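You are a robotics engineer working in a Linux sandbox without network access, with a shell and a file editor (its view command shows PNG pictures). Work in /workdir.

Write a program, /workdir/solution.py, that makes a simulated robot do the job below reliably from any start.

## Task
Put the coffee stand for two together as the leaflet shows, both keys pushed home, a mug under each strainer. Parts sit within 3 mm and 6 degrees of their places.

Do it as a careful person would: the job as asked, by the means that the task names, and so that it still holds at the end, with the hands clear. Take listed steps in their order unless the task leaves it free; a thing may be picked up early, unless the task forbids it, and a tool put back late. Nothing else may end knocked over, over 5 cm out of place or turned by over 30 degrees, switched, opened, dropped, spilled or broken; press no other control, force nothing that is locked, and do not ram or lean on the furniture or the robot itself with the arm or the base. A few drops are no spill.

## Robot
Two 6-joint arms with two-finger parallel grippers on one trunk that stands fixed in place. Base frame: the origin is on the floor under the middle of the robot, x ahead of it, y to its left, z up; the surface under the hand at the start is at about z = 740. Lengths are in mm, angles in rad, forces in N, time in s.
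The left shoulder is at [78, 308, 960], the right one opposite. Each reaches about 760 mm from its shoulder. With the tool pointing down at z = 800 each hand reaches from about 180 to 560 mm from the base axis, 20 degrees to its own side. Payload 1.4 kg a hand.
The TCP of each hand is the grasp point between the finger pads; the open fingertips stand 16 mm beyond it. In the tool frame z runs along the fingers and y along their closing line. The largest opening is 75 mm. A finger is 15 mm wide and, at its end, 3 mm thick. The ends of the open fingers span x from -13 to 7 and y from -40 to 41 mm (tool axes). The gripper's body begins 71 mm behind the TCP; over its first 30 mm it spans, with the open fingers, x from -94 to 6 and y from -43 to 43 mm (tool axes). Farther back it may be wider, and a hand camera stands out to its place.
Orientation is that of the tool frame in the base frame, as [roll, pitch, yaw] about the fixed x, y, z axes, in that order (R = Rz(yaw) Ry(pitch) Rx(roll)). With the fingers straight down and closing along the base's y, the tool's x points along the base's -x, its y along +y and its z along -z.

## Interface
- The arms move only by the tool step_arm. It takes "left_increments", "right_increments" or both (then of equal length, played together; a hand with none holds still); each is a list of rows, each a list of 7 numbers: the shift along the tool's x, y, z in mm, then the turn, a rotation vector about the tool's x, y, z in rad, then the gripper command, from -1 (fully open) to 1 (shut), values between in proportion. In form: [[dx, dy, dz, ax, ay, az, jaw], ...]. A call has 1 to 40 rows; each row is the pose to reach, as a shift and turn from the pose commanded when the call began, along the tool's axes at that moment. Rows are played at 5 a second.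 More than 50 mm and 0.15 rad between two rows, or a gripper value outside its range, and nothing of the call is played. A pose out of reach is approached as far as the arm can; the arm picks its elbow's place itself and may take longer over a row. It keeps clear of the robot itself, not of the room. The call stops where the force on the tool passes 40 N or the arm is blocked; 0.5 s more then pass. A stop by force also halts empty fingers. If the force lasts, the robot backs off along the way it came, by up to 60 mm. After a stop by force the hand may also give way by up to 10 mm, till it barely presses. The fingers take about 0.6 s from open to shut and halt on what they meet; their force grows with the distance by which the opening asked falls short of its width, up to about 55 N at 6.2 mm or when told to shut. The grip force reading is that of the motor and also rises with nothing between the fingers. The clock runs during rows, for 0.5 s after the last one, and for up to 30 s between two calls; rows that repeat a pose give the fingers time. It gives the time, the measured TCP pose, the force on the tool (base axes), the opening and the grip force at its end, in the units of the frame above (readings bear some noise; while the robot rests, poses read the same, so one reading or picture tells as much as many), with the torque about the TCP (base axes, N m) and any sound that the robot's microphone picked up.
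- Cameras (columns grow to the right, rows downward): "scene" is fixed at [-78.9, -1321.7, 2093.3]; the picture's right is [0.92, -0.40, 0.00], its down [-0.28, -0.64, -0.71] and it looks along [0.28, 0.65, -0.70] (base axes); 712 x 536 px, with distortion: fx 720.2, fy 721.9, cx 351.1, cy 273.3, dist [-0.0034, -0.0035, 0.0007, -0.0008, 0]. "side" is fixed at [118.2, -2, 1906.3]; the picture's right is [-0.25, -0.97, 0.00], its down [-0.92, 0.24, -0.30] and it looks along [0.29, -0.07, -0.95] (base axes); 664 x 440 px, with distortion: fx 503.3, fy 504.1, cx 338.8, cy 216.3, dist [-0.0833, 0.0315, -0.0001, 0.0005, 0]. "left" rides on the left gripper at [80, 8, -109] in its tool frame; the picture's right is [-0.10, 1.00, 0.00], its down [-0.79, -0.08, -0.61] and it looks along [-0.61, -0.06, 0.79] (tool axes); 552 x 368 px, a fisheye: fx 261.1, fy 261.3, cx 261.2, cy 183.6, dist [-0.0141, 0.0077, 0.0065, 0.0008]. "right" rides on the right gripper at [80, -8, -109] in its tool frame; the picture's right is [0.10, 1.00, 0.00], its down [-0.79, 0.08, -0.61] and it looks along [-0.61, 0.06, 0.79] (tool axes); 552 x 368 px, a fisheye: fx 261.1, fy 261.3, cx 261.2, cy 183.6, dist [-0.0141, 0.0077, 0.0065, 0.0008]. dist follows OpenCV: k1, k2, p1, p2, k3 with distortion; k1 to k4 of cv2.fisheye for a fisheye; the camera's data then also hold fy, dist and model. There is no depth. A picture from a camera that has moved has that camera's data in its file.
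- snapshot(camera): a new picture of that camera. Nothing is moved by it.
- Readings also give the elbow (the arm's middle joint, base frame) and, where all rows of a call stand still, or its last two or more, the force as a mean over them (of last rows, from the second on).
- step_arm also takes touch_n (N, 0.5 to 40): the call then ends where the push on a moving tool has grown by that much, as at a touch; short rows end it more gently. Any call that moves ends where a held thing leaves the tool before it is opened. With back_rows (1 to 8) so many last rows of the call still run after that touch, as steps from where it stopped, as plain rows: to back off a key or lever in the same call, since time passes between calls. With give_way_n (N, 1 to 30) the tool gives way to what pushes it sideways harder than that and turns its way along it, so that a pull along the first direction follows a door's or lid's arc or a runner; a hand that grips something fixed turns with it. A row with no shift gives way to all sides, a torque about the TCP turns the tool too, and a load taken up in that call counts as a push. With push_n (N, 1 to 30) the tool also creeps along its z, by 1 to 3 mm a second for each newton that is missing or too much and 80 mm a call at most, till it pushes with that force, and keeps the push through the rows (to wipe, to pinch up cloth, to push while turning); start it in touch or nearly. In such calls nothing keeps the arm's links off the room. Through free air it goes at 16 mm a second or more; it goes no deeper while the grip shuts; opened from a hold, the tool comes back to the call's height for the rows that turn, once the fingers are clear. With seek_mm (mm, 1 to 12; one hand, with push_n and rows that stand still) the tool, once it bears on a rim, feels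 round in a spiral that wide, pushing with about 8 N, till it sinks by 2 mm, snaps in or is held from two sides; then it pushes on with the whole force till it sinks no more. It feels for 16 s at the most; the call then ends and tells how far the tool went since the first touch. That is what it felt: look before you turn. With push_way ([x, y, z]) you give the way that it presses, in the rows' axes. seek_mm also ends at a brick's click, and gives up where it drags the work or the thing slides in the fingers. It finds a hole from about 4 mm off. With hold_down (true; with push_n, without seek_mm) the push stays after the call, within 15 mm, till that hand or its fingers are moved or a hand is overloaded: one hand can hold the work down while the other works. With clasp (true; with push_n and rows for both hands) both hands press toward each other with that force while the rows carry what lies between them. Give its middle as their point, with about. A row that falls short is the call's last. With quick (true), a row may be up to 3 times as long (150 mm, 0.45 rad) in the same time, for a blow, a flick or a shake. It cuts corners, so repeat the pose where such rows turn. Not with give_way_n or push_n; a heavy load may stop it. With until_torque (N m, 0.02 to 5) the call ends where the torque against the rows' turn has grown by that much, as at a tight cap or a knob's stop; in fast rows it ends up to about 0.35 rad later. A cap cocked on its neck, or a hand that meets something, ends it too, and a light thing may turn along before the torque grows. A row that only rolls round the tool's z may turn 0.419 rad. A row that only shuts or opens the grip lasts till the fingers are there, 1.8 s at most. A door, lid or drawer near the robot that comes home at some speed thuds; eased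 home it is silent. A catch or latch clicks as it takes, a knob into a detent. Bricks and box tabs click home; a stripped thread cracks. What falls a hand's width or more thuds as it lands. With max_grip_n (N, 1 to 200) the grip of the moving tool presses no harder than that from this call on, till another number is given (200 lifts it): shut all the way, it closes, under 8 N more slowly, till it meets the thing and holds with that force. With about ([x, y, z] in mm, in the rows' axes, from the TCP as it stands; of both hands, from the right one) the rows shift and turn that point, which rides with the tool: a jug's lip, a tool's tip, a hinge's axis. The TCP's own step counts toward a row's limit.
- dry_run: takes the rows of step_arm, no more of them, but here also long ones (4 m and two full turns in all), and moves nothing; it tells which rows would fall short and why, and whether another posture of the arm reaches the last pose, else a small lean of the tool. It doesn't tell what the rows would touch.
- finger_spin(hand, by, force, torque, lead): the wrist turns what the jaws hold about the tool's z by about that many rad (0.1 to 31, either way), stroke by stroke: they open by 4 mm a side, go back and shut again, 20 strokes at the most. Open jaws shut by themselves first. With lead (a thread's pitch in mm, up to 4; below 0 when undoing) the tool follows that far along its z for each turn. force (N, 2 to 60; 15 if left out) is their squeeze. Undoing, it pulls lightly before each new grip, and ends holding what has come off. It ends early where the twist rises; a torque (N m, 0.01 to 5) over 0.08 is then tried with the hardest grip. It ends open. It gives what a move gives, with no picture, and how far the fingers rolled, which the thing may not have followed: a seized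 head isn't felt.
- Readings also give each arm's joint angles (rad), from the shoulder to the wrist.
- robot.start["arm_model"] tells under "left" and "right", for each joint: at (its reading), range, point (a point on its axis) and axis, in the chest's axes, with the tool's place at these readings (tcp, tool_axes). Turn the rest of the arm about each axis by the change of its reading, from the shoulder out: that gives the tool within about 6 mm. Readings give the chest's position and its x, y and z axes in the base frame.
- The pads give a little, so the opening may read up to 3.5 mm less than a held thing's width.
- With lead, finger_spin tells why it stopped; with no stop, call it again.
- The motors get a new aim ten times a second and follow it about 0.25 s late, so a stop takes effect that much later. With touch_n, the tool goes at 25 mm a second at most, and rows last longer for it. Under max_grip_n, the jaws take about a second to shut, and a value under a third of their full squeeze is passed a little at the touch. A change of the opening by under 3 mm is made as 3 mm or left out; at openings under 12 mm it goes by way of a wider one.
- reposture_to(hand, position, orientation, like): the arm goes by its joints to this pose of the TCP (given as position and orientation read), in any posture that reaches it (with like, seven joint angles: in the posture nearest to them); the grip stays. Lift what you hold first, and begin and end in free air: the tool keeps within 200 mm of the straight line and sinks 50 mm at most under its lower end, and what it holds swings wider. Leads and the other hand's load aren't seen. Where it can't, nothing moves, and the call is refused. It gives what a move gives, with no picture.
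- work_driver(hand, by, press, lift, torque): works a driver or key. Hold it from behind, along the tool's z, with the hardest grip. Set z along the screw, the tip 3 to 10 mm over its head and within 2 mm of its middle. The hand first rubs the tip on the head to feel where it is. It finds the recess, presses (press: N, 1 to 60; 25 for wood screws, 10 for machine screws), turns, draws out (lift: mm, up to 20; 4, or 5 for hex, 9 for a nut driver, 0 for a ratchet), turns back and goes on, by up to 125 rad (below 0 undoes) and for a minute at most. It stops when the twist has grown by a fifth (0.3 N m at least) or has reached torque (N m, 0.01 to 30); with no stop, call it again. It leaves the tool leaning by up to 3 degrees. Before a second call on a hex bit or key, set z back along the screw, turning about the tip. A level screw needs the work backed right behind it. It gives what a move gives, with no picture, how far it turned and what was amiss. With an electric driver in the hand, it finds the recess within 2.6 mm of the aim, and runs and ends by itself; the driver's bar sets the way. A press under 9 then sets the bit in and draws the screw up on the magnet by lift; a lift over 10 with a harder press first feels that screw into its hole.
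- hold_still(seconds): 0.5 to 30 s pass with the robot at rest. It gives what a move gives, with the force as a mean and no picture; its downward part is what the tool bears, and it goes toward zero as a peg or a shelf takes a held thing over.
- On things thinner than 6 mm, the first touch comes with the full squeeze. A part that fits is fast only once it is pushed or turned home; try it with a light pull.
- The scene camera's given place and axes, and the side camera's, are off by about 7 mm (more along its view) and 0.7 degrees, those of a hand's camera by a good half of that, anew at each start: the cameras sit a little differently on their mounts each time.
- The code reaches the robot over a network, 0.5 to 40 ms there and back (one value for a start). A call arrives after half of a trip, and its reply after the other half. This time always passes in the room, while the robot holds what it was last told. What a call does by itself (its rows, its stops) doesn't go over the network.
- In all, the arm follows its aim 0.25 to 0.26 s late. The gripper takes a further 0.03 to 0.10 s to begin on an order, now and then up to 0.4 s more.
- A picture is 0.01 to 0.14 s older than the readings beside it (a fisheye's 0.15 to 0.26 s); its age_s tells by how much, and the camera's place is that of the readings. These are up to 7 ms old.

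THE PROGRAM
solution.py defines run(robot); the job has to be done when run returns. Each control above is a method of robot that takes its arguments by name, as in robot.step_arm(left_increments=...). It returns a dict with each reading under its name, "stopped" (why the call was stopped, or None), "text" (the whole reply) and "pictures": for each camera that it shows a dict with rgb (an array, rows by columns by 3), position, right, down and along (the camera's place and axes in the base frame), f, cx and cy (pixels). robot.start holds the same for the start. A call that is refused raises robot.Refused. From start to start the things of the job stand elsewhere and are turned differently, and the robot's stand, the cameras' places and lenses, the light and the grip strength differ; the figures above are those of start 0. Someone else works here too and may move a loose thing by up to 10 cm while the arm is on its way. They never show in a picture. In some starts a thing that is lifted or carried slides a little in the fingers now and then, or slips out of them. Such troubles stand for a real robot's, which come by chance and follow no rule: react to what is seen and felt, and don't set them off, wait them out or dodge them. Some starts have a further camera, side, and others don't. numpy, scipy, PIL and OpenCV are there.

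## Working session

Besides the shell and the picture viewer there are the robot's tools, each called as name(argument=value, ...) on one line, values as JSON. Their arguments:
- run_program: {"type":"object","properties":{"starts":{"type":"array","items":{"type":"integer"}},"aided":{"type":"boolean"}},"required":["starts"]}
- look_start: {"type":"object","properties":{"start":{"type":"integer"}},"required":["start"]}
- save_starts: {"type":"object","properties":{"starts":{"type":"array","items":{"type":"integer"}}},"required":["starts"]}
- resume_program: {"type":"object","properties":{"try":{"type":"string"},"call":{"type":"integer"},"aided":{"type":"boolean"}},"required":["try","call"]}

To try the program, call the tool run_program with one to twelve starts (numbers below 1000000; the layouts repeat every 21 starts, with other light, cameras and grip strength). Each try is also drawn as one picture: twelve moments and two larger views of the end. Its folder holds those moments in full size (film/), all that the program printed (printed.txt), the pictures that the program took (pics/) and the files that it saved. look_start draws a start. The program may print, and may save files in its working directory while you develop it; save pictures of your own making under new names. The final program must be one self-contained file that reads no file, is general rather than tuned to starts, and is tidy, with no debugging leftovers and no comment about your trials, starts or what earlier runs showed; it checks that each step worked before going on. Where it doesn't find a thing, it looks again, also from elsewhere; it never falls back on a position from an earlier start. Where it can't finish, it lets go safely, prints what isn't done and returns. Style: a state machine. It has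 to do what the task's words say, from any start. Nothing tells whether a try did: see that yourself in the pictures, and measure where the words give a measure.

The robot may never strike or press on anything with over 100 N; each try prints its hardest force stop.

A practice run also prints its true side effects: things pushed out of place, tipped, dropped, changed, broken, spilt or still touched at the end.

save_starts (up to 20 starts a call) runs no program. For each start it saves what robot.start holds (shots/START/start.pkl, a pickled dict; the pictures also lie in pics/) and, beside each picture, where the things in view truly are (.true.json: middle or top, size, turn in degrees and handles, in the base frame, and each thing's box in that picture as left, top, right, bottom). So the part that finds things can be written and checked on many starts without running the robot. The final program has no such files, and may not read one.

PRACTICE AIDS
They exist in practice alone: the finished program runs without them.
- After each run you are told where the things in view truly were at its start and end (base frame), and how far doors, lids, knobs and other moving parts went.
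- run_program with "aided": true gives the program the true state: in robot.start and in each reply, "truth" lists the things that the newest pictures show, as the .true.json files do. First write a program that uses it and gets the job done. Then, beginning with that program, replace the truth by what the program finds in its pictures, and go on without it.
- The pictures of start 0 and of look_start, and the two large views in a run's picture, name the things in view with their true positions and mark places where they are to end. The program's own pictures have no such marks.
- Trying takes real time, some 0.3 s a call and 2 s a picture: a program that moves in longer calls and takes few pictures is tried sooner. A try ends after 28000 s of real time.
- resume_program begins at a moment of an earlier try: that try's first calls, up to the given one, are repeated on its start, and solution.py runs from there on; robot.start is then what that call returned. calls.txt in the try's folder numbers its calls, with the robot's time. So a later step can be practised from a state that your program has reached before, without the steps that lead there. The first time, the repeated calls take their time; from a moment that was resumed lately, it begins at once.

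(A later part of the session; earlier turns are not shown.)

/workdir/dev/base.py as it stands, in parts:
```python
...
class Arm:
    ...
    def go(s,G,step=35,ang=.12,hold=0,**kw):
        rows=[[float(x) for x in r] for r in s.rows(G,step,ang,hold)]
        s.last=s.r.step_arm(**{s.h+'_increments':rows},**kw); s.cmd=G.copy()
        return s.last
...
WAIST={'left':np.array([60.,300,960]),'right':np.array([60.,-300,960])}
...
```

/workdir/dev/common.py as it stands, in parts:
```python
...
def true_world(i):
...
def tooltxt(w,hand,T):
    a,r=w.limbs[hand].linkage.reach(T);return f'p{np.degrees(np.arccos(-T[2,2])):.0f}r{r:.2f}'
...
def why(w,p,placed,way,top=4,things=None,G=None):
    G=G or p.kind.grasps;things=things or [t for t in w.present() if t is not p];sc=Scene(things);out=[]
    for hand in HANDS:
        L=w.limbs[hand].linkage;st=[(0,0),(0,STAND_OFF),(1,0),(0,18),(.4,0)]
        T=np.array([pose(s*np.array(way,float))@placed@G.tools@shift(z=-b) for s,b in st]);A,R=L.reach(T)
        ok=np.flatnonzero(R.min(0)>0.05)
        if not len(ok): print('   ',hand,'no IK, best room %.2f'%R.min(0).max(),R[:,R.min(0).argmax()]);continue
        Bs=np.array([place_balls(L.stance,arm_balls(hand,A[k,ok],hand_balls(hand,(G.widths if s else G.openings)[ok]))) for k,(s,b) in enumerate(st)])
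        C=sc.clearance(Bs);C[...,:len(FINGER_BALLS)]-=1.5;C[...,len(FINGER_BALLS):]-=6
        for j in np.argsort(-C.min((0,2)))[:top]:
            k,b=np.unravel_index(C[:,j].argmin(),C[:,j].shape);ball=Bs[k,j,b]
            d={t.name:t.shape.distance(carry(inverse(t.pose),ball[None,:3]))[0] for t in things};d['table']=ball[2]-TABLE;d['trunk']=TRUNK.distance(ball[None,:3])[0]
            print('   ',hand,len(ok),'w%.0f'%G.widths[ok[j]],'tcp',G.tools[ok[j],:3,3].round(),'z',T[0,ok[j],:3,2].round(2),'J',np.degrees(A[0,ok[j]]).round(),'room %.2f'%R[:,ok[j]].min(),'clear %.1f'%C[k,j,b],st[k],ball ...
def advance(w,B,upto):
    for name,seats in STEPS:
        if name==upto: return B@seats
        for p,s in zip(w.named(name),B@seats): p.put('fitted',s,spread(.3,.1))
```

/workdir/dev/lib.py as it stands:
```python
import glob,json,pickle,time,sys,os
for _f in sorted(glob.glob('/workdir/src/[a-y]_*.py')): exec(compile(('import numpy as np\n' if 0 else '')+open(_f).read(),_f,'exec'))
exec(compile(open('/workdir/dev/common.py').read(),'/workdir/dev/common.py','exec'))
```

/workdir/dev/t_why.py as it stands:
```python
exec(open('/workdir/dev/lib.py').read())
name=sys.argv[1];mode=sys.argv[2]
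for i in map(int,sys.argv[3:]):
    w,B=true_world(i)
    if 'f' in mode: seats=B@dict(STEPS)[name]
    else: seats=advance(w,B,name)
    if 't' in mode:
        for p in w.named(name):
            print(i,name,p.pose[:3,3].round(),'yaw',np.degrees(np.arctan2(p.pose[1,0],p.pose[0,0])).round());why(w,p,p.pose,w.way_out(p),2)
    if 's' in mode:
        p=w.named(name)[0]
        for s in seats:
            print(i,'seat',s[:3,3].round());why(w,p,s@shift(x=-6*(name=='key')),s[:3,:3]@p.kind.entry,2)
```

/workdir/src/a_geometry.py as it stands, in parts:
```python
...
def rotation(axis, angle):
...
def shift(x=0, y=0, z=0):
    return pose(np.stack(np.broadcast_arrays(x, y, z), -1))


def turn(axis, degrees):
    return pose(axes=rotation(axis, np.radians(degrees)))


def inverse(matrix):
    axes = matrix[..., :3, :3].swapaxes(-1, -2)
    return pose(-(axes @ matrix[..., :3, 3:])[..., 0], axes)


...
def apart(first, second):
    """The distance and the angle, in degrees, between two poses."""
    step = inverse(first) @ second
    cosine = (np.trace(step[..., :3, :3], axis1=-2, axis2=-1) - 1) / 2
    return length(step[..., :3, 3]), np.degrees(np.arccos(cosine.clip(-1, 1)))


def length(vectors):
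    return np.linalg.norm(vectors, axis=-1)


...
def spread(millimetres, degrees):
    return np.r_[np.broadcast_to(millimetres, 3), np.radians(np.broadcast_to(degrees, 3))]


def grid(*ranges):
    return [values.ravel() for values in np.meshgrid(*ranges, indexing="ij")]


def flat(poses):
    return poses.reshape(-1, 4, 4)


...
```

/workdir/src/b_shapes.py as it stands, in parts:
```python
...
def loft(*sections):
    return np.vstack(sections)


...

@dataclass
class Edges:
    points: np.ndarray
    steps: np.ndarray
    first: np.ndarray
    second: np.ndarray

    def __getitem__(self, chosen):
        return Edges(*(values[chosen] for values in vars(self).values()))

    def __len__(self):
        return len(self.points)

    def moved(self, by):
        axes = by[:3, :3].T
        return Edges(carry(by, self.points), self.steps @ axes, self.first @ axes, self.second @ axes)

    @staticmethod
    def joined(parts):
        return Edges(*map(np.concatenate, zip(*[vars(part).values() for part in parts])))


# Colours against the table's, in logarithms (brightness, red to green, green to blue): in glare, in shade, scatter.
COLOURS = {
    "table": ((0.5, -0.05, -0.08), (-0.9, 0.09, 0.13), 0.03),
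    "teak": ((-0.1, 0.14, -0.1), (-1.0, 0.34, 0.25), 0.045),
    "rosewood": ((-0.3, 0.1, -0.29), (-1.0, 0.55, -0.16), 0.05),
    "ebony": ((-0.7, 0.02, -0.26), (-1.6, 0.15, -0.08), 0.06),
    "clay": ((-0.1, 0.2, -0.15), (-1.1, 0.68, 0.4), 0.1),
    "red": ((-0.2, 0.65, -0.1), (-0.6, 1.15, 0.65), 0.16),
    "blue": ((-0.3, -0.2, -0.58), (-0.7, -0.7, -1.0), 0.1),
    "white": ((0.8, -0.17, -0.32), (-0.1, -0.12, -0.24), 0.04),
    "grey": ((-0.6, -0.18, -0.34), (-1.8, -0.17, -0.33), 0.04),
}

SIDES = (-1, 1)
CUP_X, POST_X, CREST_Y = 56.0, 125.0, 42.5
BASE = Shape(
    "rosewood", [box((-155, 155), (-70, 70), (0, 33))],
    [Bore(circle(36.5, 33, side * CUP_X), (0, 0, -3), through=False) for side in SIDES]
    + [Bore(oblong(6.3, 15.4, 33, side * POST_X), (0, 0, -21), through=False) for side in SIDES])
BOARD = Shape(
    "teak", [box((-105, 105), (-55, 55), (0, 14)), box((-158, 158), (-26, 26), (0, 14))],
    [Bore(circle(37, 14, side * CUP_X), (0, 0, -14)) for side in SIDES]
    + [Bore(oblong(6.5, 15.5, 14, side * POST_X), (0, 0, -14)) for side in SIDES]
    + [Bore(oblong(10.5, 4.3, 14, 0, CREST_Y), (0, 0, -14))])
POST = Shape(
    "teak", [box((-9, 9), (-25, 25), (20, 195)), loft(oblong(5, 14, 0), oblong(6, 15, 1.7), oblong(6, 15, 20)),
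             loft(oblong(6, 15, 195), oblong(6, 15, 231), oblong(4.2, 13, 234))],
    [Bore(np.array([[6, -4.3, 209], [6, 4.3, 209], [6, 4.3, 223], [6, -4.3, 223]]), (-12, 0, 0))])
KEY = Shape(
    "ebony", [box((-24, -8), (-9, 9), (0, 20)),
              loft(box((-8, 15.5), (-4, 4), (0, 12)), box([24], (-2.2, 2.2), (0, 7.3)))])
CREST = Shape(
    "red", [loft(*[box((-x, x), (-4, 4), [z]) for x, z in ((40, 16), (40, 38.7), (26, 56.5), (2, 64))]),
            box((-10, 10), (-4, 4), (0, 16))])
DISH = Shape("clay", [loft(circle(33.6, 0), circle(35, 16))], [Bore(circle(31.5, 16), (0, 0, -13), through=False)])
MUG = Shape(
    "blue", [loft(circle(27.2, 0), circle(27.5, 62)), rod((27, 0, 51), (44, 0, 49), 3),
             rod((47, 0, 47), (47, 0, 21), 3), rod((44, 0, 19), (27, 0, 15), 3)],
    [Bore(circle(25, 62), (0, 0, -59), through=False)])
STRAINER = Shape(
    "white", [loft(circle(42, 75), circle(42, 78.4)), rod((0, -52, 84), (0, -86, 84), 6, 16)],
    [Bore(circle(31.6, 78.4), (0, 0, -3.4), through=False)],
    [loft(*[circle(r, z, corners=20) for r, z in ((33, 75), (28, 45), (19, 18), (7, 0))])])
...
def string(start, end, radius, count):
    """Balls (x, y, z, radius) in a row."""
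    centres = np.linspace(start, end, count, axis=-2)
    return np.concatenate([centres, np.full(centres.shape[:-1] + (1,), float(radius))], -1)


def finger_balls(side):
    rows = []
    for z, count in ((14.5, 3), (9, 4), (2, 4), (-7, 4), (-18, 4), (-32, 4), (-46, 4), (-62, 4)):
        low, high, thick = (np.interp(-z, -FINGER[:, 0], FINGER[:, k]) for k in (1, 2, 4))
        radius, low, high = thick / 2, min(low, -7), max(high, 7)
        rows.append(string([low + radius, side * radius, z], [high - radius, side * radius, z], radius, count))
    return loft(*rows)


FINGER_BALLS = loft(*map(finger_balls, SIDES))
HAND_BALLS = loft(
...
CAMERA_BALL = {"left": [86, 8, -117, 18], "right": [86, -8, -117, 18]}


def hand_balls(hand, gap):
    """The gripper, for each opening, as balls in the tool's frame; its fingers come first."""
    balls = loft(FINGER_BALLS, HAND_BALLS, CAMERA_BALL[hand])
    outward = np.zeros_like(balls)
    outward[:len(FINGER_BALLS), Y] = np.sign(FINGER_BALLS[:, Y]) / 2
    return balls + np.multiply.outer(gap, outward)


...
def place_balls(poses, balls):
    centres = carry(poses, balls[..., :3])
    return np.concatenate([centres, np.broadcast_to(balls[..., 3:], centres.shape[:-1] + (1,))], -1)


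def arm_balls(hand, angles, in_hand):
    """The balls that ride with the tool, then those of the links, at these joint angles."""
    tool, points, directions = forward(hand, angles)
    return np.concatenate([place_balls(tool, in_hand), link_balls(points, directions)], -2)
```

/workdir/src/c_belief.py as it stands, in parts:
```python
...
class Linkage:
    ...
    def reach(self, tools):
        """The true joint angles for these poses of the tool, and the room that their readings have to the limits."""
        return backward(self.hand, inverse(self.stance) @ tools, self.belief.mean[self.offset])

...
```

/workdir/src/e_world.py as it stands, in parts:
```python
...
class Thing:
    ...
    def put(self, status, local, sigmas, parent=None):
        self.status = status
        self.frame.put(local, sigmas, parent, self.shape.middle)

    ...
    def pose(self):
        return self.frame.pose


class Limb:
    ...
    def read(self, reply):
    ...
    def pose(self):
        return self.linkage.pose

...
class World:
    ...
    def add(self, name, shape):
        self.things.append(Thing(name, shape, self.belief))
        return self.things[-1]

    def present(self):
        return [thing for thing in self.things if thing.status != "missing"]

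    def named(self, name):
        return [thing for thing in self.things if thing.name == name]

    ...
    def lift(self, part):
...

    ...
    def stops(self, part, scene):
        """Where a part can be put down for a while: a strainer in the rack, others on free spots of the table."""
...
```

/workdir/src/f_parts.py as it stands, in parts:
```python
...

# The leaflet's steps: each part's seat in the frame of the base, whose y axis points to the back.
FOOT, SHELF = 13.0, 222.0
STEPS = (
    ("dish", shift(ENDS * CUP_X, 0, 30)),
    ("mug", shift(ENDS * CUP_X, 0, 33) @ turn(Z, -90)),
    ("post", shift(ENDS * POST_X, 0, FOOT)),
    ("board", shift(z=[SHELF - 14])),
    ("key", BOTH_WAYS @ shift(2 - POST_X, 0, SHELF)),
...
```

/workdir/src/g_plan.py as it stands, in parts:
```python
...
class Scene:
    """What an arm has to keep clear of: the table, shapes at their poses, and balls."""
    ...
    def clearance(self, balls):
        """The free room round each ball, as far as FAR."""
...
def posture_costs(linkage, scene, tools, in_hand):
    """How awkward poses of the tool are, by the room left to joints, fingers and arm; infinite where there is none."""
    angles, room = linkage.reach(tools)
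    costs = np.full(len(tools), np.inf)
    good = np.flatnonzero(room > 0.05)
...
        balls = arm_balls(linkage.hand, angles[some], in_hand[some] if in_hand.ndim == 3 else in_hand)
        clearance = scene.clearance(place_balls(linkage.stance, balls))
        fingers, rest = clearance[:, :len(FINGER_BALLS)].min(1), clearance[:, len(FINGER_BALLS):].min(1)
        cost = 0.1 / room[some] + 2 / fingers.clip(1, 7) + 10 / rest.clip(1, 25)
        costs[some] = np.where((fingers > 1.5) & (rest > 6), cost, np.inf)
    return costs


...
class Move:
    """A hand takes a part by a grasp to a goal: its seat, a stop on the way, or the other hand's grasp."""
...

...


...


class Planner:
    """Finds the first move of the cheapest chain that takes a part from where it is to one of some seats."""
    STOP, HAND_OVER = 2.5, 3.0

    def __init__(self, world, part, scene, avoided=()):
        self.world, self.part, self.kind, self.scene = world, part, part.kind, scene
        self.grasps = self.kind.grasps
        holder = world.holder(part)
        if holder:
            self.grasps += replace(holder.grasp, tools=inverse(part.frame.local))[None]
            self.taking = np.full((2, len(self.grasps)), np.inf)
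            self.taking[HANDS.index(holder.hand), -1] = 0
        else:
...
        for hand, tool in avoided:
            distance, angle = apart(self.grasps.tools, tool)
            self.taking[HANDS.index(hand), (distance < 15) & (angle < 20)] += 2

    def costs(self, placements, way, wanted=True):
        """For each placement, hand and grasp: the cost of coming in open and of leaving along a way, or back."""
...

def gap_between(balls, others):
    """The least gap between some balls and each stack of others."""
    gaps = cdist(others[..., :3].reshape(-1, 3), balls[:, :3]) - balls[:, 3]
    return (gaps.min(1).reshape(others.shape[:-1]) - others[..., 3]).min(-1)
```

```bash
cd /workdir
python3 - <<'EOF'
p='/workdir/src/b_shapes.py';s=open(p).read()
s=s.replace("(-32, 4), (-48, 4)):","(-32, 4), (-46, 4), (-62, 4)):")
a=s.index('HAND_BALLS = loft(');b=s.index('def hand_balls')
s=s[:a]+'''HAND_BALLS = loft(
    *[string([x, -28, -86], [x, 28, -86], 17, 4) for x in (-78, -44, -10)],
    string([-44, 0, -112], [-44, 0, -170], 33, 3), string([0, 0, -115], [60, 0, -117], 8, 4))
CAMERA_BALL = {"left": [86, 8, -117, 18], "right": [86, -8, -117, 18]}


'''+s[b:]
open(p,'w').write(s)

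p='/workdir/src/f_parts.py';s=open(p).read()
a=s.index('@dataclass\nclass Grasps');b=s.index("# The leaflet's steps")
s=s[:a]+'''@dataclass
class Grasps:
    """Poses of the tool in a part's frame. Each has the width that it holds, the opening to come with, a cost,
    and for each of the EXITS whether the open hand gets clear of the part that way."""
    tools: np.ndarray
    widths: np.ndarray
    openings: np.ndarray
    costs: np.ndarray
    exits: np.ndarray

    def __getitem__(self, chosen):
        return Grasps(*(values[chosen] for values in vars(self).values()))

    def __add__(self, other):
        return Grasps(*map(np.concatenate, zip(vars(self).values(), vars(other).values())))

    def __len__(self):
        return len(self.tools)


EXITS = np.array([rotation(Y, np.radians(angle))[:, Z] * -way for way in (58, 38) for angle in (0, 35, 70, -35)])


def pinches(frames, width, opening, cost=0.0, depths=(0,), tilts=np.arange(0, 360, 5)):
    """Grasps that close along the y axes of some frames, from all round, with their middles so far along the pads."""
    tilt, roll, depth = grid(tilts, (0, 180), depths)
    tools = flat(flat(frames)[:, None] @ (turn(Y, tilt) @ turn(Z, roll) @ shift(1.5, 0, -depth)))
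    costs = np.add.outer(np.broadcast_to(cost, len(flat(frames))), 0.06 * (depth - min(depths))).ravel()
    ones = np.ones(len(tools))
    return Grasps(tools, width * ones, opening * ones, costs, np.ones((len(tools), len(EXITS)), bool))


@dataclass(eq=False)
class Kind:
    """A kind of part: its mass in kg, the turns that leave it the same, and the ways to take it.

    It goes to its seat from the offset entry, in its own frame, and meets the seat's rim with engagement mm to go.
    """
    name: str
    shape: Shape
    mass: float
    twins: np.ndarray
    candidates: Grasps
    entry: tuple
    engagement: float

    @cached_property
    def grasps(self):
        """The candidates whose open hand can come in clear of the part."""
        def clear(grasps, offset, least):
            balls = place_balls(grasps.tools @ pose(offset), hand_balls("left", grasps.openings))
            room = self.shape.distance(balls[..., :3]) - balls[..., 3]
            return (room.min(1) > least) & (room[:, len(FINGER_BALLS):].min(1) > 8)

        kept = []
        for some in np.array_split(np.arange(len(self.candidates)), len(self.candidates) // 500 + 1):
            grasps = self.candidates[some]
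            grasps = grasps[clear(grasps, (0, 0, 0), 1.8)]
            for index, way in enumerate(EXITS):
                for share, least in ((1, 10), (0.2, 1.8), (0.5, 1.8)):
                    left = np.flatnonzero(grasps.exits[:, index])
                    grasps.exits[left, index] = clear(grasps[left], share * way, least)
            kept.append(grasps[grasps.exits.any(1)])
        return sum(kept[1:], kept[0])


ALL_ROUND = turn(Z, np.arange(0, 360, 15))
BOTH_WAYS = turn(Z, [0, 180])
CROSSWISE = turn(Z, 90)
FROM_ABOVE = np.arange(120, 241, 5)
POST_HOLDS = np.arange(40, 190, 24)
ENDS = np.array(SIDES)
KINDS = {kind.name: kind for kind in (
    Kind("dish", DISH, 0.06, ALL_ROUND,
         pinches(shift(z=14) @ ALL_ROUND[:12], 70, 75, 0, (6,))
         + pinches(ALL_ROUND @ shift(0, 33, 13), 4, 26, 1.5, (7,), FROM_ABOVE), (0, 0, 22), 3),
    Kind("mug", MUG, 0.08, pose()[None],
         pinches(shift(z=[38, 50])[:, None] @ ALL_ROUND[:12], 55, 73)
         + pinches(ALL_ROUND @ shift(0, 26, 56), 4, 26, 1.5, (6,), FROM_ABOVE), (0, 0, 30), 13),
    Kind("post", POST, 0.12, BOTH_WAYS,
         pinches(shift(z=POST_HOLDS), 50, 68, np.abs(POST_HOLDS - 112) / 120, (10, 13))
         + pinches(shift(z=POST_HOLDS) @ CROSSWISE, 18, 45, np.abs(POST_HOLDS - 112) / 120), (0, 0, 36), 20),
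    Kind("board", BOARD, 0.18, pose()[None],
         pinches(shift(z=7) @ CROSSWISE, 40, 60, 0, (4, 8, 13))
         + pinches(shift(ENDS * 125.5, 0, 7) @ CROSSWISE, 65, 75, 1.5, (4, 8, 13))
         + pinches(shift(*grid(ENDS * CUP_X, ENDS * 46, [7])), 18, 42, 1.5, (4, 8, 13)), (0, 0, 55), 39),
    Kind("key", KEY, 0.01, pose()[None],
         pinches(shift([-16, -20], 0, 12), 18, 36, [0, 0.2], (6, 10))
         + pinches(shift(-16, 0, 12) @ turn(Z, [-42, 42]), 24, 42, 1.5, (6, 10))
         + pinches(shift(z=5) @ CROSSWISE, 48, 66, 2, (12, 14))
         + pinches(shift(4, 0, 7), 8, 28, 0.7, (10, 13)), (-30, 0, 1), 20),
    Kind("crest", CREST, 0.02, BOTH_WAYS,
         pinches(shift([0, -20, 20, -32, 32], 0, [54, 48, 48, 34, 34]), 8, 30, [0, 0.2, 0.2, 0.5, 0.5], (0, 7)),
         (0, 0, 30), 16),
    Kind("strainer", STRAINER, 0.03, pose()[None],
         pinches(shift(0, [-60, -72], 84)[:, None] @ turn(Y, np.arange(0, 180, 10)) @ CROSSWISE, 12, 36, 0, (6,),
                 np.arange(0, 360, 10)), (0, 0, 88), 40))}

'''+s[b:]
open(p,'w').write(s)

p='/workdir/src/g_plan.py';s=open(p).read()
a=s.index('class Planner:');b=s.index('def gap_between')
s=s[:a]+'''def exit_costs(linkage, scene, tools, grasps):
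    """For grasps at these poses: the cost of the first of the EXITS that is free, and which one that is."""
    costs, chosen = np.full(len(tools), np.inf), np.zeros(len(tools), int)
    for index, way in enumerate(EXITS):
        left = np.flatnonzero((costs > 2 + 0.1 * index) & grasps.exits[:, index])
        worst = np.zeros(len(left))
        for share in (1, 0.6, 0.25):
            balls = hand_balls(linkage.hand, grasps.openings[left])
            worst = np.maximum(worst, posture_costs(linkage, scene, tools[left] @ pose(share * way), balls))
            better = worst + 0.1 * index < costs[left]
            left, worst = left[better], worst[better]
        costs[left], chosen[left] = worst + 0.1 * index, index
    return costs, chosen


def shortlist(costs, count):
    """Marks a varied choice of the cheaper ones among finite costs."""
    chosen = np.argsort(costs + RANDOM.exponential(2, costs.shape), None)[:count]
    return np.isin(np.arange(costs.size), chosen).reshape(costs.shape) & np.isfinite(costs)


class Planner:
    """Finds the first move of the cheapest chain that takes a part from where it is to one of some seats."""
    STOP, HAND_OVER = 2.5, 3.0

    def __init__(self, world, part, scene, avoided=()):
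        self.world, self.part, self.kind, self.scene = world, part, part.kind, scene
        self.grasps = self.kind.grasps
        holder = world.holder(part)
        if holder:
            self.grasps += replace(holder.grasp, tools=inverse(part.frame.local))[None]
            self.taking = np.full((2, len(self.grasps)), np.inf)
            self.taking[HANDS.index(holder.hand), -1] = 0
        else:
            self.taking = self.costs(part.pose[None], (0, 0, world.lift(part)))[0]
        for hand, tool in avoided:
            distance, angle = apart(self.grasps.tools, tool)
            self.taking[HANDS.index(hand), (distance < 15) & (angle < 20)] += 2

    def costs(self, placements, way, wanted=True):
        """For each placement, hand and grasp: the cost of coming in open and of leaving along a way, or back."""
        result = np.full((len(placements), 2, len(self.grasps)), np.inf, np.float32)
        for side, hand in enumerate(HANDS):
            linkage = self.world.limbs[hand].linkage
            place, index = np.nonzero(np.broadcast_to(wanted, result.shape)[:, side])
            tools = placements[place] @ self.grasps.tools[index]
            ways, worst = np.broadcast_to(way, (len(placements), 3))[place], np.zeros(len(place))
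            left = np.flatnonzero(linkage.reach(tools)[1] > 0.05)
            for share in (0, 1, 0.4) if np.any(way) else (0,):
                balls = hand_balls(hand, (self.grasps.widths if share else self.grasps.openings)[index[left]])
                cost = posture_costs(linkage, self.scene, pose(share * ways[left]) @ tools[left], balls)
                worst[left] = np.maximum(worst[left], cost)
                left = left[np.isfinite(cost)]
            leaving = exit_costs(linkage, self.scene, tools[left], self.grasps[index[left]])[0]
            result[place[left], side, index[left]] = np.maximum(worst[left], leaving)
        return result + np.float32(self.grasps.costs)

    def cheapest(self, costs, goals, ending):
        total = costs + self.taking
        goal, side, grasp = np.unravel_index(total.argmin(), total.shape)
        return Move(total.min(), HANDS[side], self.grasps[grasp], ending, goals[goal])

    def plan(self, seats, stops, stop_first=False):
        """The first move, or None. Stops are places where the part can be put down and taken anew."""
        twins = self.kind.twins[:1] if len(self.kind.twins) > 2 else self.kind.twins
        seats = flat(seats[:, None] @ self.kind.twins)
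        short = self.kind.name == "key"
        seats = seats @ shift(x=-12 * short)
        ways = seats[:, :3, :3] @ self.kind.entry
        direct = self.costs(seats, ways, shortlist(self.taking, 300 if len(twins) < len(self.kind.twins) else 9999))
        best = self.cheapest(direct + (np.inf if stop_first else 0), seats, "seat")
        if best.cost > self.taking.min() + self.STOP + 3.5:
            some = slice(None, None, len(self.kind.twins) // len(twins))
            to_go = self.costs(seats[some], ways[some]).min(0)
            if not stop_first:
                best = min(best, self.hand_over(to_go), key=lambda move: move.cost)
            for extra in (0, 250) if len(stops) and np.isfinite(to_go).any() else ():
                wanted = shortlist(self.taking, 70) | shortlist(to_go, 70) | shortlist(np.zeros(to_go.shape), extra)
                stopping, onward = self.costs(stops, (0, 0, self.world.lift(self.part)), wanted), to_go
                for _ in range(3):
                    via = stopping + (stopping + onward).min((1, 2))[:, None, None] + self.STOP
                    onward = np.minimum(onward, via.min(0))
                best = min(best, self.cheapest(via, stops, "stop"), key=lambda move: move.cost)
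                if np.isfinite(best.cost):
                    break
        return best if np.isfinite(best.cost) else None

    def hand_over(self, to_go):
        """The cheapest move that passes the part, in the air, to a hand that has this cost still to go."""
        best, grasps = Move(np.inf, "", None, "hand", None), self.grasps
        spots = shift(*grid((300, 380), (-110, 0, 110), (1000, 1080)))
        goals = spots[RANDOM.integers(len(spots), size=300)] @ pose(axes=Rotation.random(300, RANDOM).as_matrix())
        goals = goals @ pose(-self.kind.shape.middle)
        goals = goals[self.scene.clearance(place_balls(goals, self.kind.shape.skin)).min(1) > 25]
        for side, hand in enumerate(HANDS):
            givers, takers = (np.flatnonzero(shortlist(costs, 40)) for costs in (self.taking[side], to_go[1 - side]))
            if not len(givers) or not len(takers):
                continue
            giving = place_balls(grasps.tools[givers], hand_balls(hand, grasps.openings[givers]))
            taking = place_balls(grasps.tools[takers], hand_balls(OTHER[hand], grasps.openings[takers]))
            gaps = np.array([gap_between(balls, taking) for balls in giving])
            wanted = np.zeros(to_go.shape, bool)
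            wanted[side, givers], wanted[1 - side, takers] = gaps.max(1) > 10, gaps.max(0) > 10
            costs = self.costs(goals, (0, 0, 0), wanted)
            total = ((costs[:, side] + self.taking[side])[:, givers, None] + self.HAND_OVER
                     + (costs[:, 1 - side] + to_go[1 - side])[:, None, takers]
                     + np.where(gaps > 10, 20 / gaps.clip(1, 40), np.inf))
            for index in np.argsort(total, None)[:200]:
                goal, giver, taker = np.unravel_index(index, total.shape)
                move = Move(total.flat[index], hand, grasps[givers[giver]], "hand", goals[goal], grasps[takers[taker]])
                if move.cost < best.cost and self.arms_apart(move):
                    best = move
        return best

    def arms_apart(self, move):
        """Whether the arms keep clear of each other while the one comes in for a part and the other leaves it."""
        def balls(hand, grasp, share):
            linkage = self.world.limbs[hand].linkage
            angles = linkage.reach(move.goal @ grasp.tools @ pose(share * EXITS[grasp.exits.argmax()]))[0]
            return place_balls(linkage.stance, arm_balls(hand, angles, hand_balls(hand, grasp.openings)))

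        for first, second in ((0, 0), (0, 0.5), (0, 1), (0.5, 0), (1, 0)):
            giving, taking = balls(move.hand, move.grasp, first), balls(OTHER[move.hand], move.taker, second)
            rest = len(FINGER_BALLS)
            if gap_between(giving, taking) < 10 or gap_between(giving[rest:], taking[rest:]) < 30:
                return False
        return True


'''+s[b:]
s=s.replace('''    for some in np.array_split(good, len(good) // 2000 + 1):''','''    for some in np.array_split(good, len(good) // 1000 + 1) if len(good) else ():''')
open(p,'w').write(s)
p='/workdir/src/e_world.py';s=open(p).read()
s=s.replace('''        return 92 if part.name == "strainer" else 35''','''        return {"strainer": 88, "crest": 30}.get(part.name, 22)''')
open(p,'w').write(s)
EOF
cat > dev/t_plan.py <<'EOF'
exec(open('/workdir/dev/lib.py').read())
t0=time.time()
for k in KINDS.values(): print(k.name,len(k.grasps),'%.0fs'%(time.time()-t0),end='; ')
print()
def show(m,p): return f' {m.hand[0]}{m.grasp.widths:.0f}:{tooltxt(w,m.hand,p.pose@m.grasp.tools)}>{m.ending}:{tooltxt(w,m.hand,m.goal@m.grasp.tools)}({m.cost:.1f})'
for i in (map(int,sys.argv[1:]) if sys.argv[1:] else range(20)):
    w,B=true_world(i);t0=time.time();txt=''
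    for name,seats in STEPS:
        seats=list(B@seats)
        if name=='post':
            p=w.named('board')[0];bs=B@dict(STEPS)['board']
            for n in range(3):
                now=Scene([t for t in w.present() if t is not p]);later=Scene([t for t in w.present() if t is not p and t.name!='post']);later.shapes+=[(POST,s) for s in seats]
                m=Planner(w,p,later).plan(bs,w.stops(p,later))
                if m and m.cost<6: break
                P=Planner(w,p,now);P.scene=later;m2=P.plan(bs,w.stops(p,later),True)
                if not m2 or (m and m2.cost>m.cost): break
                txt+='\n   early:'+show(m2,p);p.put('loose',m2.goal,spread(.3,.1))
        txt+=f'\n   {name}:';t1=time.time()
        while seats:
            parts=[t for t in w.named(name) if t.status=='loose'];opts=[]
            def plan(p):
                sc=Scene([t for t in w.present() if t is not p]);P=Planner(w,p,sc);return P.plan(np.array(seats),w.stops(p,sc)),P
            for p in sorted(parts,key=lambda p:min(length(p.pose[:3,3]-a) for a in WAIST.values())):
                m,P=plan(p)
                if m: break
            for n in range(5):
                if m is None: txt+=f' FAIL(take {P.taking.min():.1f})';break
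                txt+=show(m,p)
                for l in w.limbs.values(): l.held=None
                if m.ending=='seat': break
                if m.ending=='stop': p.put('loose',m.goal,spread(.3,.1))
                else:
                    l=w.limbs[OTHER[m.hand]];l.held=p;l.grasp=m.taker;l.linkage.angles=l.linkage.reach(m.goal@m.taker.tools)[0];p.put('held',inverse(m.taker.tools),spread(.3,.1),l.linkage)
                m,P=plan(p)
            for l in w.limbs.values(): l.held=None
            j=0 if m is None else int(np.argmin([apart(s,m.goal)[0] for s in seats]))
            p.put('fitted',seats.pop(j),spread(.3,.1));txt+=' |'
        txt+=' %.0fs'%(time.time()-t1)
    print(i,'%.0fs'%(time.time()-t0),txt,flush=True)
EOF
export OMP_NUM_THREADS=1 OPENBLAS_NUM_THREADS=1
(timeout 570 python3 dev/t_plan.py 0 1 2 3 4 5 6 7 8 9 > tmp/d1.txt 2>&1 &  timeout 570 python3 dev/t_plan.py 10 11 12 13 14 15 16 17 18 19 > tmp/d2.txt 2>&1; wait); head -30 tmp/d1.txt; cat tmp/d1.txt tmp/d2.txt | grep -E "^[0-9]|FAIL|Err"
```

```text
dish 1728 2s; mug 2546 6s; post 1830 7s; board 1040 9s; key 1518 10s; crest 1300 10s; strainer 1615 15s; 
0 11s 
   dish: FAIL(take inf) | FAIL(take 1.1) | 1s
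   mug: r55:p40r0.86>seat:p40r1.22(1.6) | r55:p60r0.34>seat:p60r0.50(2.5) | 1s
   post: l50:p15r0.31>stop:p15r0.63(8.1) l50:p35r0.88>seat:p55r0.61(2.2) | l50:p15r0.64>stop:p15r0.57(7.5) r50:p35r0.91>seat:p55r0.50(2.5) | 4s
   board: FAIL(take inf) | 1s
   key: l18:p0r0.57>stop:p0r0.79(7.7) l18:p25r0.73>seat:p25r0.20(2.9) | l18:p25r0.73>stop:p25r0.94(9.4) r18:p30r0.91>seat:p30r0.11(4.2) | 2s
   crest: l8:p65r0.68>seat:p65r0.29(3.7) | 0s
   strainer: r12:p56r0.56>stop:p56r0.32(6.3) r12:p56r0.61>seat:p56r0.65(1.7) | r12:p53r0.71>stop:p53r0.26(6.4) r12:p64r0.61>seat:p64r0.49(1.8) | 1s
1 14s 
   dish: FAIL(take 1.1) | FAIL(take 1.0) | 1s
   mug: r55:p30r0.95>seat:p30r0.48(1.9) | r55:p50r1.09>seat:p50r0.66(1.7) | 0s
   post: l50:p0r0.50>stop:p0r0.61(7.4) l50:p35r0.82>seat:p55r0.50(2.5) | l50:p5r0.57>stop:p5r0.66(7.1) r50:p35r0.79>seat:p55r0.62(2.3) | 5s
   board: l18:p10r0.20>hand:p52r0.79(11.4) r40:p43r0.80>seat:p60r0.77(0.9) | 2s
   key: l18:p5r0.66>stop:p5r0.78(7.7) l18:p30r0.80>seat:p30r0.23(2.9) | l18:p10r0.74>stop:p10r0.60(7.7) r18:p35r0.57>seat:p35r0.29(2.7) | 3s
   crest: l8:p55r0.92>seat:p55r0.54(1.9) | 0s
   strainer: r12:p14r0.66>stop:p14r0.31(6.3) r12:p51r0.57>seat:p51r0.97(1.8) | r12:p22r0.30>stop:p22r0.67(6.2) r12:p48r0.69>seat:p48r1.05(1.7) | 1s
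2 10s 
   dish: FAIL(take 1.2) | FAIL(take 1.0) | 1s
   mug: l55:p50r0.85>seat:p50r1.31(1.6) | r55:p35r0.63>seat:p35r0.97(1.7) | 1s
   post: l50:p15r0.37>seat:p75r0.23(3.1) | l50:p20r0.54>stop:p20r1.00(7.6) r50:p30r0.89>seat:p60r0.50(2.3) | 3s
   board: FAIL(take inf) | 1s
   key: l18:p0r0.71>stop:p0r0.77(7.9) l18:p30r0.80>seat:p30r0.20(3.0) | l18:p10r0.50>stop:p10r0.90(8.0) r18:p30r0.60>seat:p30r0.20(3.1) | 2s
   crest: l8:p65r0.71>seat:p65r0.44(3.5) | 0s
   strainer: r12:p22r0.72>stop:p22r0.34(6.4) r12:p50r0.56>seat:p50r0.98(1.8) | r12:p22r0.22>stop:p22r0.61(6.4) r12:p48r0.69>seat:p48r1.17(1.7) | 1s
3 8s 
   dish: FAIL(take inf) | FAIL(take 1.2) | 0s
   mug: l55:p50r0.81>seat:p50r1.17(1.6) | r55:p55r0.95>seat:p55r0.77(1.6) | 0s
   post: l50:p10r0.59>stop:p10r0.58(7.1) l50:p35r0.88>seat:p55r0.65(2.2) | l50:p20r0.87>hand:p84r0.57(8.3) r18:p74r1.23>seat:p55r0.83(1.2) | 4s
   board: FAIL(take inf) | 0s
0 11s 
   dish: FAIL(take inf) | FAIL(take 1.1) | 1s
   board: FAIL(take inf) | 1s
1 14s 
   dish: FAIL(take 1.1) | FAIL(take 1.0) | 1s
2 10s 
   dish: FAIL(take 1.2) | FAIL(take 1.0) | 1s
   board: FAIL(take inf) | 1s
3 8s 
   dish: FAIL(take inf) | FAIL(take 1.2) | 0s
   board: FAIL(take inf) | 0s
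   key: l18:p30r0.49>seat:p30r0.17(3.0) | FAIL(take 1.2) | 0s
4 8s 
   dish: FAIL(take 1.1) | FAIL(take 1.1) | 1s
5 7s 
   dish: FAIL(take 1.0) | FAIL(take 1.0) | 1s
   board: FAIL(take inf) | 0s
   key: l18:p45r0.39>seat:p45r0.14(4.1) | FAIL(take 1.2) | 0s
   crest: FAIL(take 0.8) | 0s
6 9s 
   dish: FAIL(take 1.3) | FAIL(take 1.1) | 1s
   strainer: r12:p80r0.17>stop:p80r0.10(8.0) r12:p96r0.45>seat:p96r0.56(2.0) | FAIL(take inf) | 1s
7 8s 
   dish: FAIL(take 1.0) | FAIL(take 1.1) | 1s
8 6s 
   dish: FAIL(take 2.0) | FAIL(take 1.1) | 1s
9 5s 
   dish: FAIL(take 1.0) | FAIL(take 1.2) | 1s
10 8s 
   dish: FAIL(take 3.1) | FAIL(take 1.7) | 1s
   board: FAIL(take inf) | 0s
11 12s 
   dish: FAIL(take 1.0) | FAIL(take 1.3) | 1s
   key: l18:p0r0.54>stop:p0r0.87(7.7) r18:p30r1.20>seat:p30r0.54(2.9) | FAIL(take inf) | 2s
   crest: FAIL(take inf) | 0s
12 9s 
   dish: FAIL(take 1.1) | FAIL(take 1.0) | 1s
13 7s 
   dish: FAIL(take 2.6) | FAIL(take 1.1) | 1s
14 10s 
   dish: FAIL(take 1.1) | FAIL(take 1.1) | 1s
15 9s 
   dish: FAIL(take 1.2) | FAIL(take 1.1) | 1s
   board: FAIL(take inf) | 0s
16 10s 
   dish: FAIL(take 1.1) | FAIL(take 1.1) | 1s
17 6s 
   dish: FAIL(take inf) | FAIL(take 1.5) | 0s
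18 9s 
   dish: FAIL(take 1.1) | FAIL(take 1.0) | 1s
   board: FAIL(take inf) | 0s
19 5s 
   dish: FAIL(take 2.6) | FAIL(take 2.7) | 0s
```

```bash
cd /workdir; export OMP_NUM_THREADS=1 OPENBLAS_NUM_THREADS=1
sed -i 's/70, 75, 0, (6,))/70, 75, 0, (8, 11))/; s/4, 26, 1.5, (7,), FROM_ABOVE), (0, 0, 22)/4, 26, 1.5, (10,), FROM_ABOVE), (0, 0, 22)/' src/f_parts.py
python3 - <<'EOF'
p='/workdir/dev/common.py';s=open(p).read()
s=s.replace("st=[(0,0),(0,STAND_OFF),(1,0),(0,18),(.4,0)]","st=[(0,0),(1,0),(.4,0)]").replace("if name==upto: return B@seats","if name==upto: return B@seats\n        if name in os.environ.get('SKIP',''): continue")
open(p,'w').write(s)
EOF
sed -i 's/shift(x=-6\*(name/shift(x=-12*(name/' dev/t_why.py
SKIP=post python3 dev/t_why.py board t 0 2 5 10; python3 dev/t_why.py dish t 0 3 17;  python3 dev/t_why.py key s 3 5; python3 dev/t_why.py crest s 5; python3 dev/t_why.py crest t 11; python3 dev/t_why.py key t 11;  python3 dev/t_why.py strainer t 6
```

```text
0 board [650. -50. 752.] yaw -90.0
    left 5 w65 tcp [-126.   -9.   17.] z [ 0.57 -0.   -0.82] J [-23.  77.  33.  37.  13. -19.] room 0.09 clear 5.5 (0, 0) fing14 battens
    left 5 w65 tcp [-126.   -6.   12.] z [ 0.64  0.   -0.77] J [-24.  71.  48.  23.  15. -19.] room 0.37 clear 1.5 (0, 0) cam base
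    right 21 w65 tcp [126.  -9.  17.] z [ 0.57 -0.   -0.82] J [13. 64. 59. 22. -8. 11.] room 0.64 clear 5.5 (0, 0) fing9 battens
    right 21 w65 tcp [126.  -8.  18.] z [ 0.5   0.   -0.87] J [13. 70. 45. 35. -6. 11.] room 0.29 clear 5.5 (0, 0) fing9 battens
2 board [650.   0. 752.] yaw -90.0
    left 15 w65 tcp [-126.   -9.   17.] z [ 0.57 -0.   -0.82] J [-18.  69.  50.  28.  10. -15.] room 0.40 clear 5.5 (0, 0) fing14 battens
    left 15 w65 tcp [-126.   -8.   18.] z [ 0.5   0.   -0.87] J [-18.  77.  30.  43.   9. -16.] room 0.05 clear 5.5 (0, 0) fing14 battens
    right 15 w65 tcp [126.  -9.  17.] z [ 0.57 -0.   -0.82] J [ 18.  69.  50.  28. -10.  15.] room 0.40 clear 5.5 (0, 0) fing14 battens
    right 15 w65 tcp [126.  -8.  18.] z [ 0.5   0.   -0.87] J [18. 77. 30. 43. -9. 16.] room 0.05 clear 5.5 (0, 0) fing14 battens
5 board [ 665. -218.  752.] yaw 83.0
    left no IK, best room -1.41 [-1.4  -1.41 -1.4 ]
    right 29 w65 tcp [-126.    7.   18.] z [ 0.42 -0.05 -0.91] J [-4. 73. 38. 44. -1.  3.] room 0.15 clear 0.0 (0, 0) fing14 battens
    right 29 w40 tcp [ 0.  8. 18.] z [ 0.5  -0.06 -0.87] J [ 9. 74. 37. 40. -8. 14.] room 0.15 clear -0.4 (0, 0) fing14 battens
10 board [650. -50. 752.] yaw -90.0
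    left 5 w65 tcp [-126.   -9.   17.] z [ 0.57 -0.   -0.82] J [-23.  77.  33.  37.  13. -19.] room 0.09 clear 5.5 (0, 0) fing14 battens
    left 5 w65 tcp [-126.   -6.   12.] z [ 0.64  0.   -0.77] J [-24.  71.  48.  23.  15. -19.] room 0.37 clear 1.5 (0, 0) cam base
    right 21 w65 tcp [126.  -9.  17.] z [ 0.57 -0.   -0.82] J [13. 64. 59. 22. -8. 11.] room 0.64 clear 5.5 (0, 0) fing9 battens
    right 21 w65 tcp [126.  -8.  18.] z [ 0.5   0.   -0.87] J [13. 70. 45. 35. -6. 11.] room 0.29 clear 5.5 (0, 0) fing9 battens
0 dish [322.  13. 740.] yaw -67.0
    left 988 w70 tcp [ 0. -1. 25.] z [ 0.  0. -1.] J [-41.  41. 100.  39.   0. -79.] room 0.67 clear 7.3 (0, 0) fing14 table
    left 988 w70 tcp [-1. -1. 25.] z [ 0. -0. -1.] J [-47.  48.  88.  45.   0. -10.] room 0.69 clear 7.3 (0, 0) fing14 table
    right 956 w70 tcp [ 1. -0. 25.] z [-0.  0. -1.] J [ 54.  49.  85.  46.   0. -44.] room 0.67 clear 7.3 (0, 0) fing14 table
    right 956 w70 tcp [ 1. -1. 25.] z [ 0.  0. -1.] J [50. 52. 80. 48.  0. -3.] room 0.63 clear 7.3 (0, 0) fing14 table
0 dish [ 584. -582.  740.] yaw 156.0
    left no IK, best room -4.28 [-4.28 -4.21 -4.25]
    right 238 w4 tcp [ 30. -15.  23.] z [ 0.28  0.2  -0.94] J [-37.  74.  43.  57.  19. 108.] room 0.17 clear -1.7 (1, 0) palm rack
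    right 238 w4 tcp [ 29. -16.  23.] z [ 0.21  0.15 -0.97] J [-35.  76.  37.  62.  14. 109.] room 0.15 clear -3.7 (0, 0) palm strainer
3 dish [ 555. -390.  740.] yaw -44.0
    left no IK, best room -1.40 [-1.4  -1.32 -1.37]
    right 695 w70 tcp [ 1. -1. 25.] z [ 0.  0. -1.] J [ -6.  67.  51.  63.   0. -82.] room 0.38 clear 7.3 (0, 0) fing14 table
    right 695 w70 tcp [ 0. -1. 25.] z [ 0.  0. -1.] J [ -6.  71.  42.  67.   0. -67.] room 0.22 clear 7.3 (0, 0) fing14 table
3 dish [ 701. -475.  740.] yaw -107.0
    left no IK, best room -3.94 [-3.94 -3.87 -3.91]
    right 154 w70 tcp [-2. -9. 21.] z [ 0.6  -0.37 -0.71] J [-13.  77.  40.  20. -14.  14.] room 0.21 clear 2.1 (1, 0) palm rack
    right 154 w70 tcp [-0. -7. 19.] z [ 0.68 -0.21 -0.71] J [-15.  76.  43.  16.  -1.   1.] room 0.28 clear 0.5 (0, 0) cam dish
17 dish [ 428. -815.  740.] yaw 35.0
    left no IK, best room -6.69 [-6.69 -6.63 -6.67]
    right 192 w70 tcp [-3.  5. 19.] z [ 0.58 -0.27 -0.77] J [-58.  75.  40.  30.  21. -27.] room 0.20 clear -8.2 (0, 0) palm rack
    right 192 w70 tcp [-4.  7. 21.] z [ 0.58 -0.27 -0.77] J [-59.  75.  41.  29.  21. -27.] room 0.23 clear -9.0 (0, 0) palm rack
17 dish [ 532. -552.  740.] yaw 26.0
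    left no IK, best room -3.42 [-3.42 -3.35 -3.39]
    right 466 w70 tcp [-1. -1. 25.] z [ 0.  0. -1.] J [ -24.   71.   41.   67.    0. -110.] room 0.14 clear 7.3 (0, 0) fing14 table
    right 466 w70 tcp [-0. -0. 25.] z [-0.03 -0.08 -1.  ] J [-22.  77.  31.  72.  -5. -93.] room 0.06 clear 6.9 (0, 0) fing14 table
3 seat [495.  23. 962.]
    left 198 w18 tcp [-28.   0.  18.] z [ 0.   -0.91 -0.42] J [  -9.   38.   87.   37.  -64. -110.] room 0.14 clear 3.5 (0, 0) fing14 board
    left 198 w18 tcp [-28.   0.  18.] z [ 0.   -0.87 -0.5 ] J [  -9.   37.   84.   44.  -59. -108.] room 0.17 clear 3.3 (0, 0) fing14 board
    right 101 w18 tcp [-11.   0.  17.] z [-0.    0.77 -0.64] J [ 30.  48.  46.  56.  42. -49.] room 0.14 clear 0.7 (0, 0) fing14 board
    right 101 w18 tcp [-7.  0. 17.] z [-0.    0.77 -0.64] J [ 29.  47.  47.  56.  42. -49.] room 0.17 clear 0.7 (0, 0) fing14 board
3 seat [ 495. -223.  962.]
    left 40 w18 tcp [-10.   0.  11.] z [-0. -1. -0.] J [-41.  64.  53. -27. -49.   0.] room 0.17 clear -7.5 (1, 0) fing-46 post
    left 40 w18 tcp [-10.   0.  11.] z [-0. -1. -0.] J [-41.  64.  53. -27. -49.   0.] room 0.17 clear -7.5 (1, 0) fing-46 post
    right 88 w24 tcp [-23.   7.  10.] z [0.67 0.74 0.  ] J [-15.  17. 138. -65.  63.   0.] room 0.36 clear -1.8 (0, 0) fing14 post
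    right 88 w24 tcp [-24.   7.  11.] z [ 0.67  0.74 -0.09] J [-14.  12. 135. -47.  61.  -9.] room 0.38 clear -2.0 (0, 0) fing14 post
5 seat [495. -77. 962.]
    left 118 w18 tcp [-26.   0.  10.] z [ 0. -1.  0.] J [-22.  40. 100. -49. -68.  -0.] room 0.28 clear 2.0 (0, 0) fing14 board
    left 118 w18 tcp [-30.   0.  10.] z [ 0. -1.  0.] J [-21.  39. 100. -49. -69.  -0.] room 0.27 clear 2.0 (0, 0) fing14 board
    right 166 w18 tcp [-13.   0.  19.] z [-0.    0.57 -0.82] J [ 23.  47.  40.  78.  32. -62.] room 0.07 clear 1.2 (0, 0) fing14 board
    right 166 w18 tcp [-9.  0. 19.] z [-0.    0.57 -0.82] J [ 23.  46.  41.  78.  32. -63.] room 0.09 clear 1.2 (0, 0) fing14 board
5 seat [ 495. -323.  962.]
    left no IK, best room -0.62 [-0.26 -0.62 -0.4 ]
    right 104 w24 tcp [-23.   7.  10.] z [0.67 0.74 0.  ] J [-30.  23. 129. -62.  78.   0.] room 0.11 clear -1.8 (0, 0) fing14 post
    right 104 w24 tcp [-24.   7.  11.] z [ 0.67  0.74 -0.09] J [-29.  17. 124. -30.  76. -21.] room 0.14 clear -2.0 (0, 0) fing14 post
5 seat [ 538. -200.  946.]
    left 61 w8 tcp [-7.  0. 53.] z [ 0.   -1.   -0.09] J [-35.  63.  43.  -7. -55.   7.] room 0.15 clear 0.5 (0, 0) cam board
    left 61 w8 tcp [-27.   0.  47.] z [ 0.   -1.   -0.09] J [-33.  59.  52. -12. -57.   8.] room 0.35 clear 0.5 (1, 0) cam board
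    right no IK, best room -0.02 [ 0.12 -0.02  0.06]
11 crest [750. -71. 744.] yaw -45.0
    left no IK, best room 0.04 [0.04 0.14 0.08]
    right no IK, best room -1.09 [-1.09 -1.03 -1.07]
11 key [492. 124. 740.] yaw -50.0
    left 299 w18 tcp [-22.   0.  22.] z [ 0. -0. -1.] J [-23.  61.  63.  56.  -0.  27.] room 0.50 clear 4.3 (0, 0) fing14 table
    left 299 w24 tcp [-17.   1.  22.] z [-0. -0. -1.] J [-26.  56.  72.  52.  -0.  66.] room 0.58 clear 4.3 (0, 0) fing14 table
    right 55 w24 tcp [-11.  -5.  19.] z [ 0.02  0.57 -0.82] J [ 41.  77.  34.  43.  25. -41.] room 0.11 clear 1.2 (0, 0) fing14 table
    right 55 w24 tcp [-10.  -5.  19.] z [ 0.02  0.64 -0.77] J [ 40.  71.  48.  31.  28. -40.] room 0.36 clear 1.0 (0, 0) fing14 table
11 key [ 760. -332.  740.] yaw -50.0
    left no IK, best room -2.65 [-2.65 -2.58 -2.62]
    right 33 w24 tcp [-22.  -6.  17.] z [ 0.76 -0.11 -0.64] J [-0. 81. 36. 14. -6.  5.] room 0.16 clear -15.1 (0, 0) upper board
    right 33 w24 tcp [-20.  -4.  14.] z [ 0.81 -0.11 -0.57] J [-0. 77. 47.  1. -6.  4.] room 0.36 clear -22.6 (0, 0) cam battens
6 strainer [664. 131. 767.] yaw 45.0
    left 33 w12 tcp [ -0. -66.  86.] z [ 0.67 -0.55 -0.49] J [-15.  66.  52.   5. -21.  24.] room 0.18 clear 3.9 (0, 0) stalk rack
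    left 33 w12 tcp [  0. -54.  85.] z [ 0.66 -0.66 -0.34] J [-11.  63.  65. -14. -31.  13.] room 0.64 clear 3.4 (0, 0) fing2 rack
    right 43 w12 tcp [ -6. -69.  85.] z [ 0.81  0.56 -0.17] J [ 25.  86.  37. -23.  10.  86.] room 0.17 clear 6.3 (0, 0) fing-46 rack
    right 43 w12 tcp [ -6. -69.  84.] z [0.82 0.57 0.  ] J [ 25.  94.  32. -35.  10.  90.] room 0.11 clear 3.6 (0, 0) fing-62 rack
6 strainer [731. 199. 767.] yaw 45.0
    left 6 w12 tcp [ -2. -66.  85.] z [ 0.94 -0.15 -0.32] J [-17.  75.  47. -13.   7.  64.] room 0.27 clear -10.5 (0, 0) fing-32 rack
    left 6 w12 tcp [ -3. -67.  85.] z [ 0.96  0.05 -0.26] J [-20.  83.  36. -12.  22.  70.] room 0.13 clear -15.8 (0, 0) fing-46 rack
    right no IK, best room -1.12 [-1.12 -1.06 -1.07]
```

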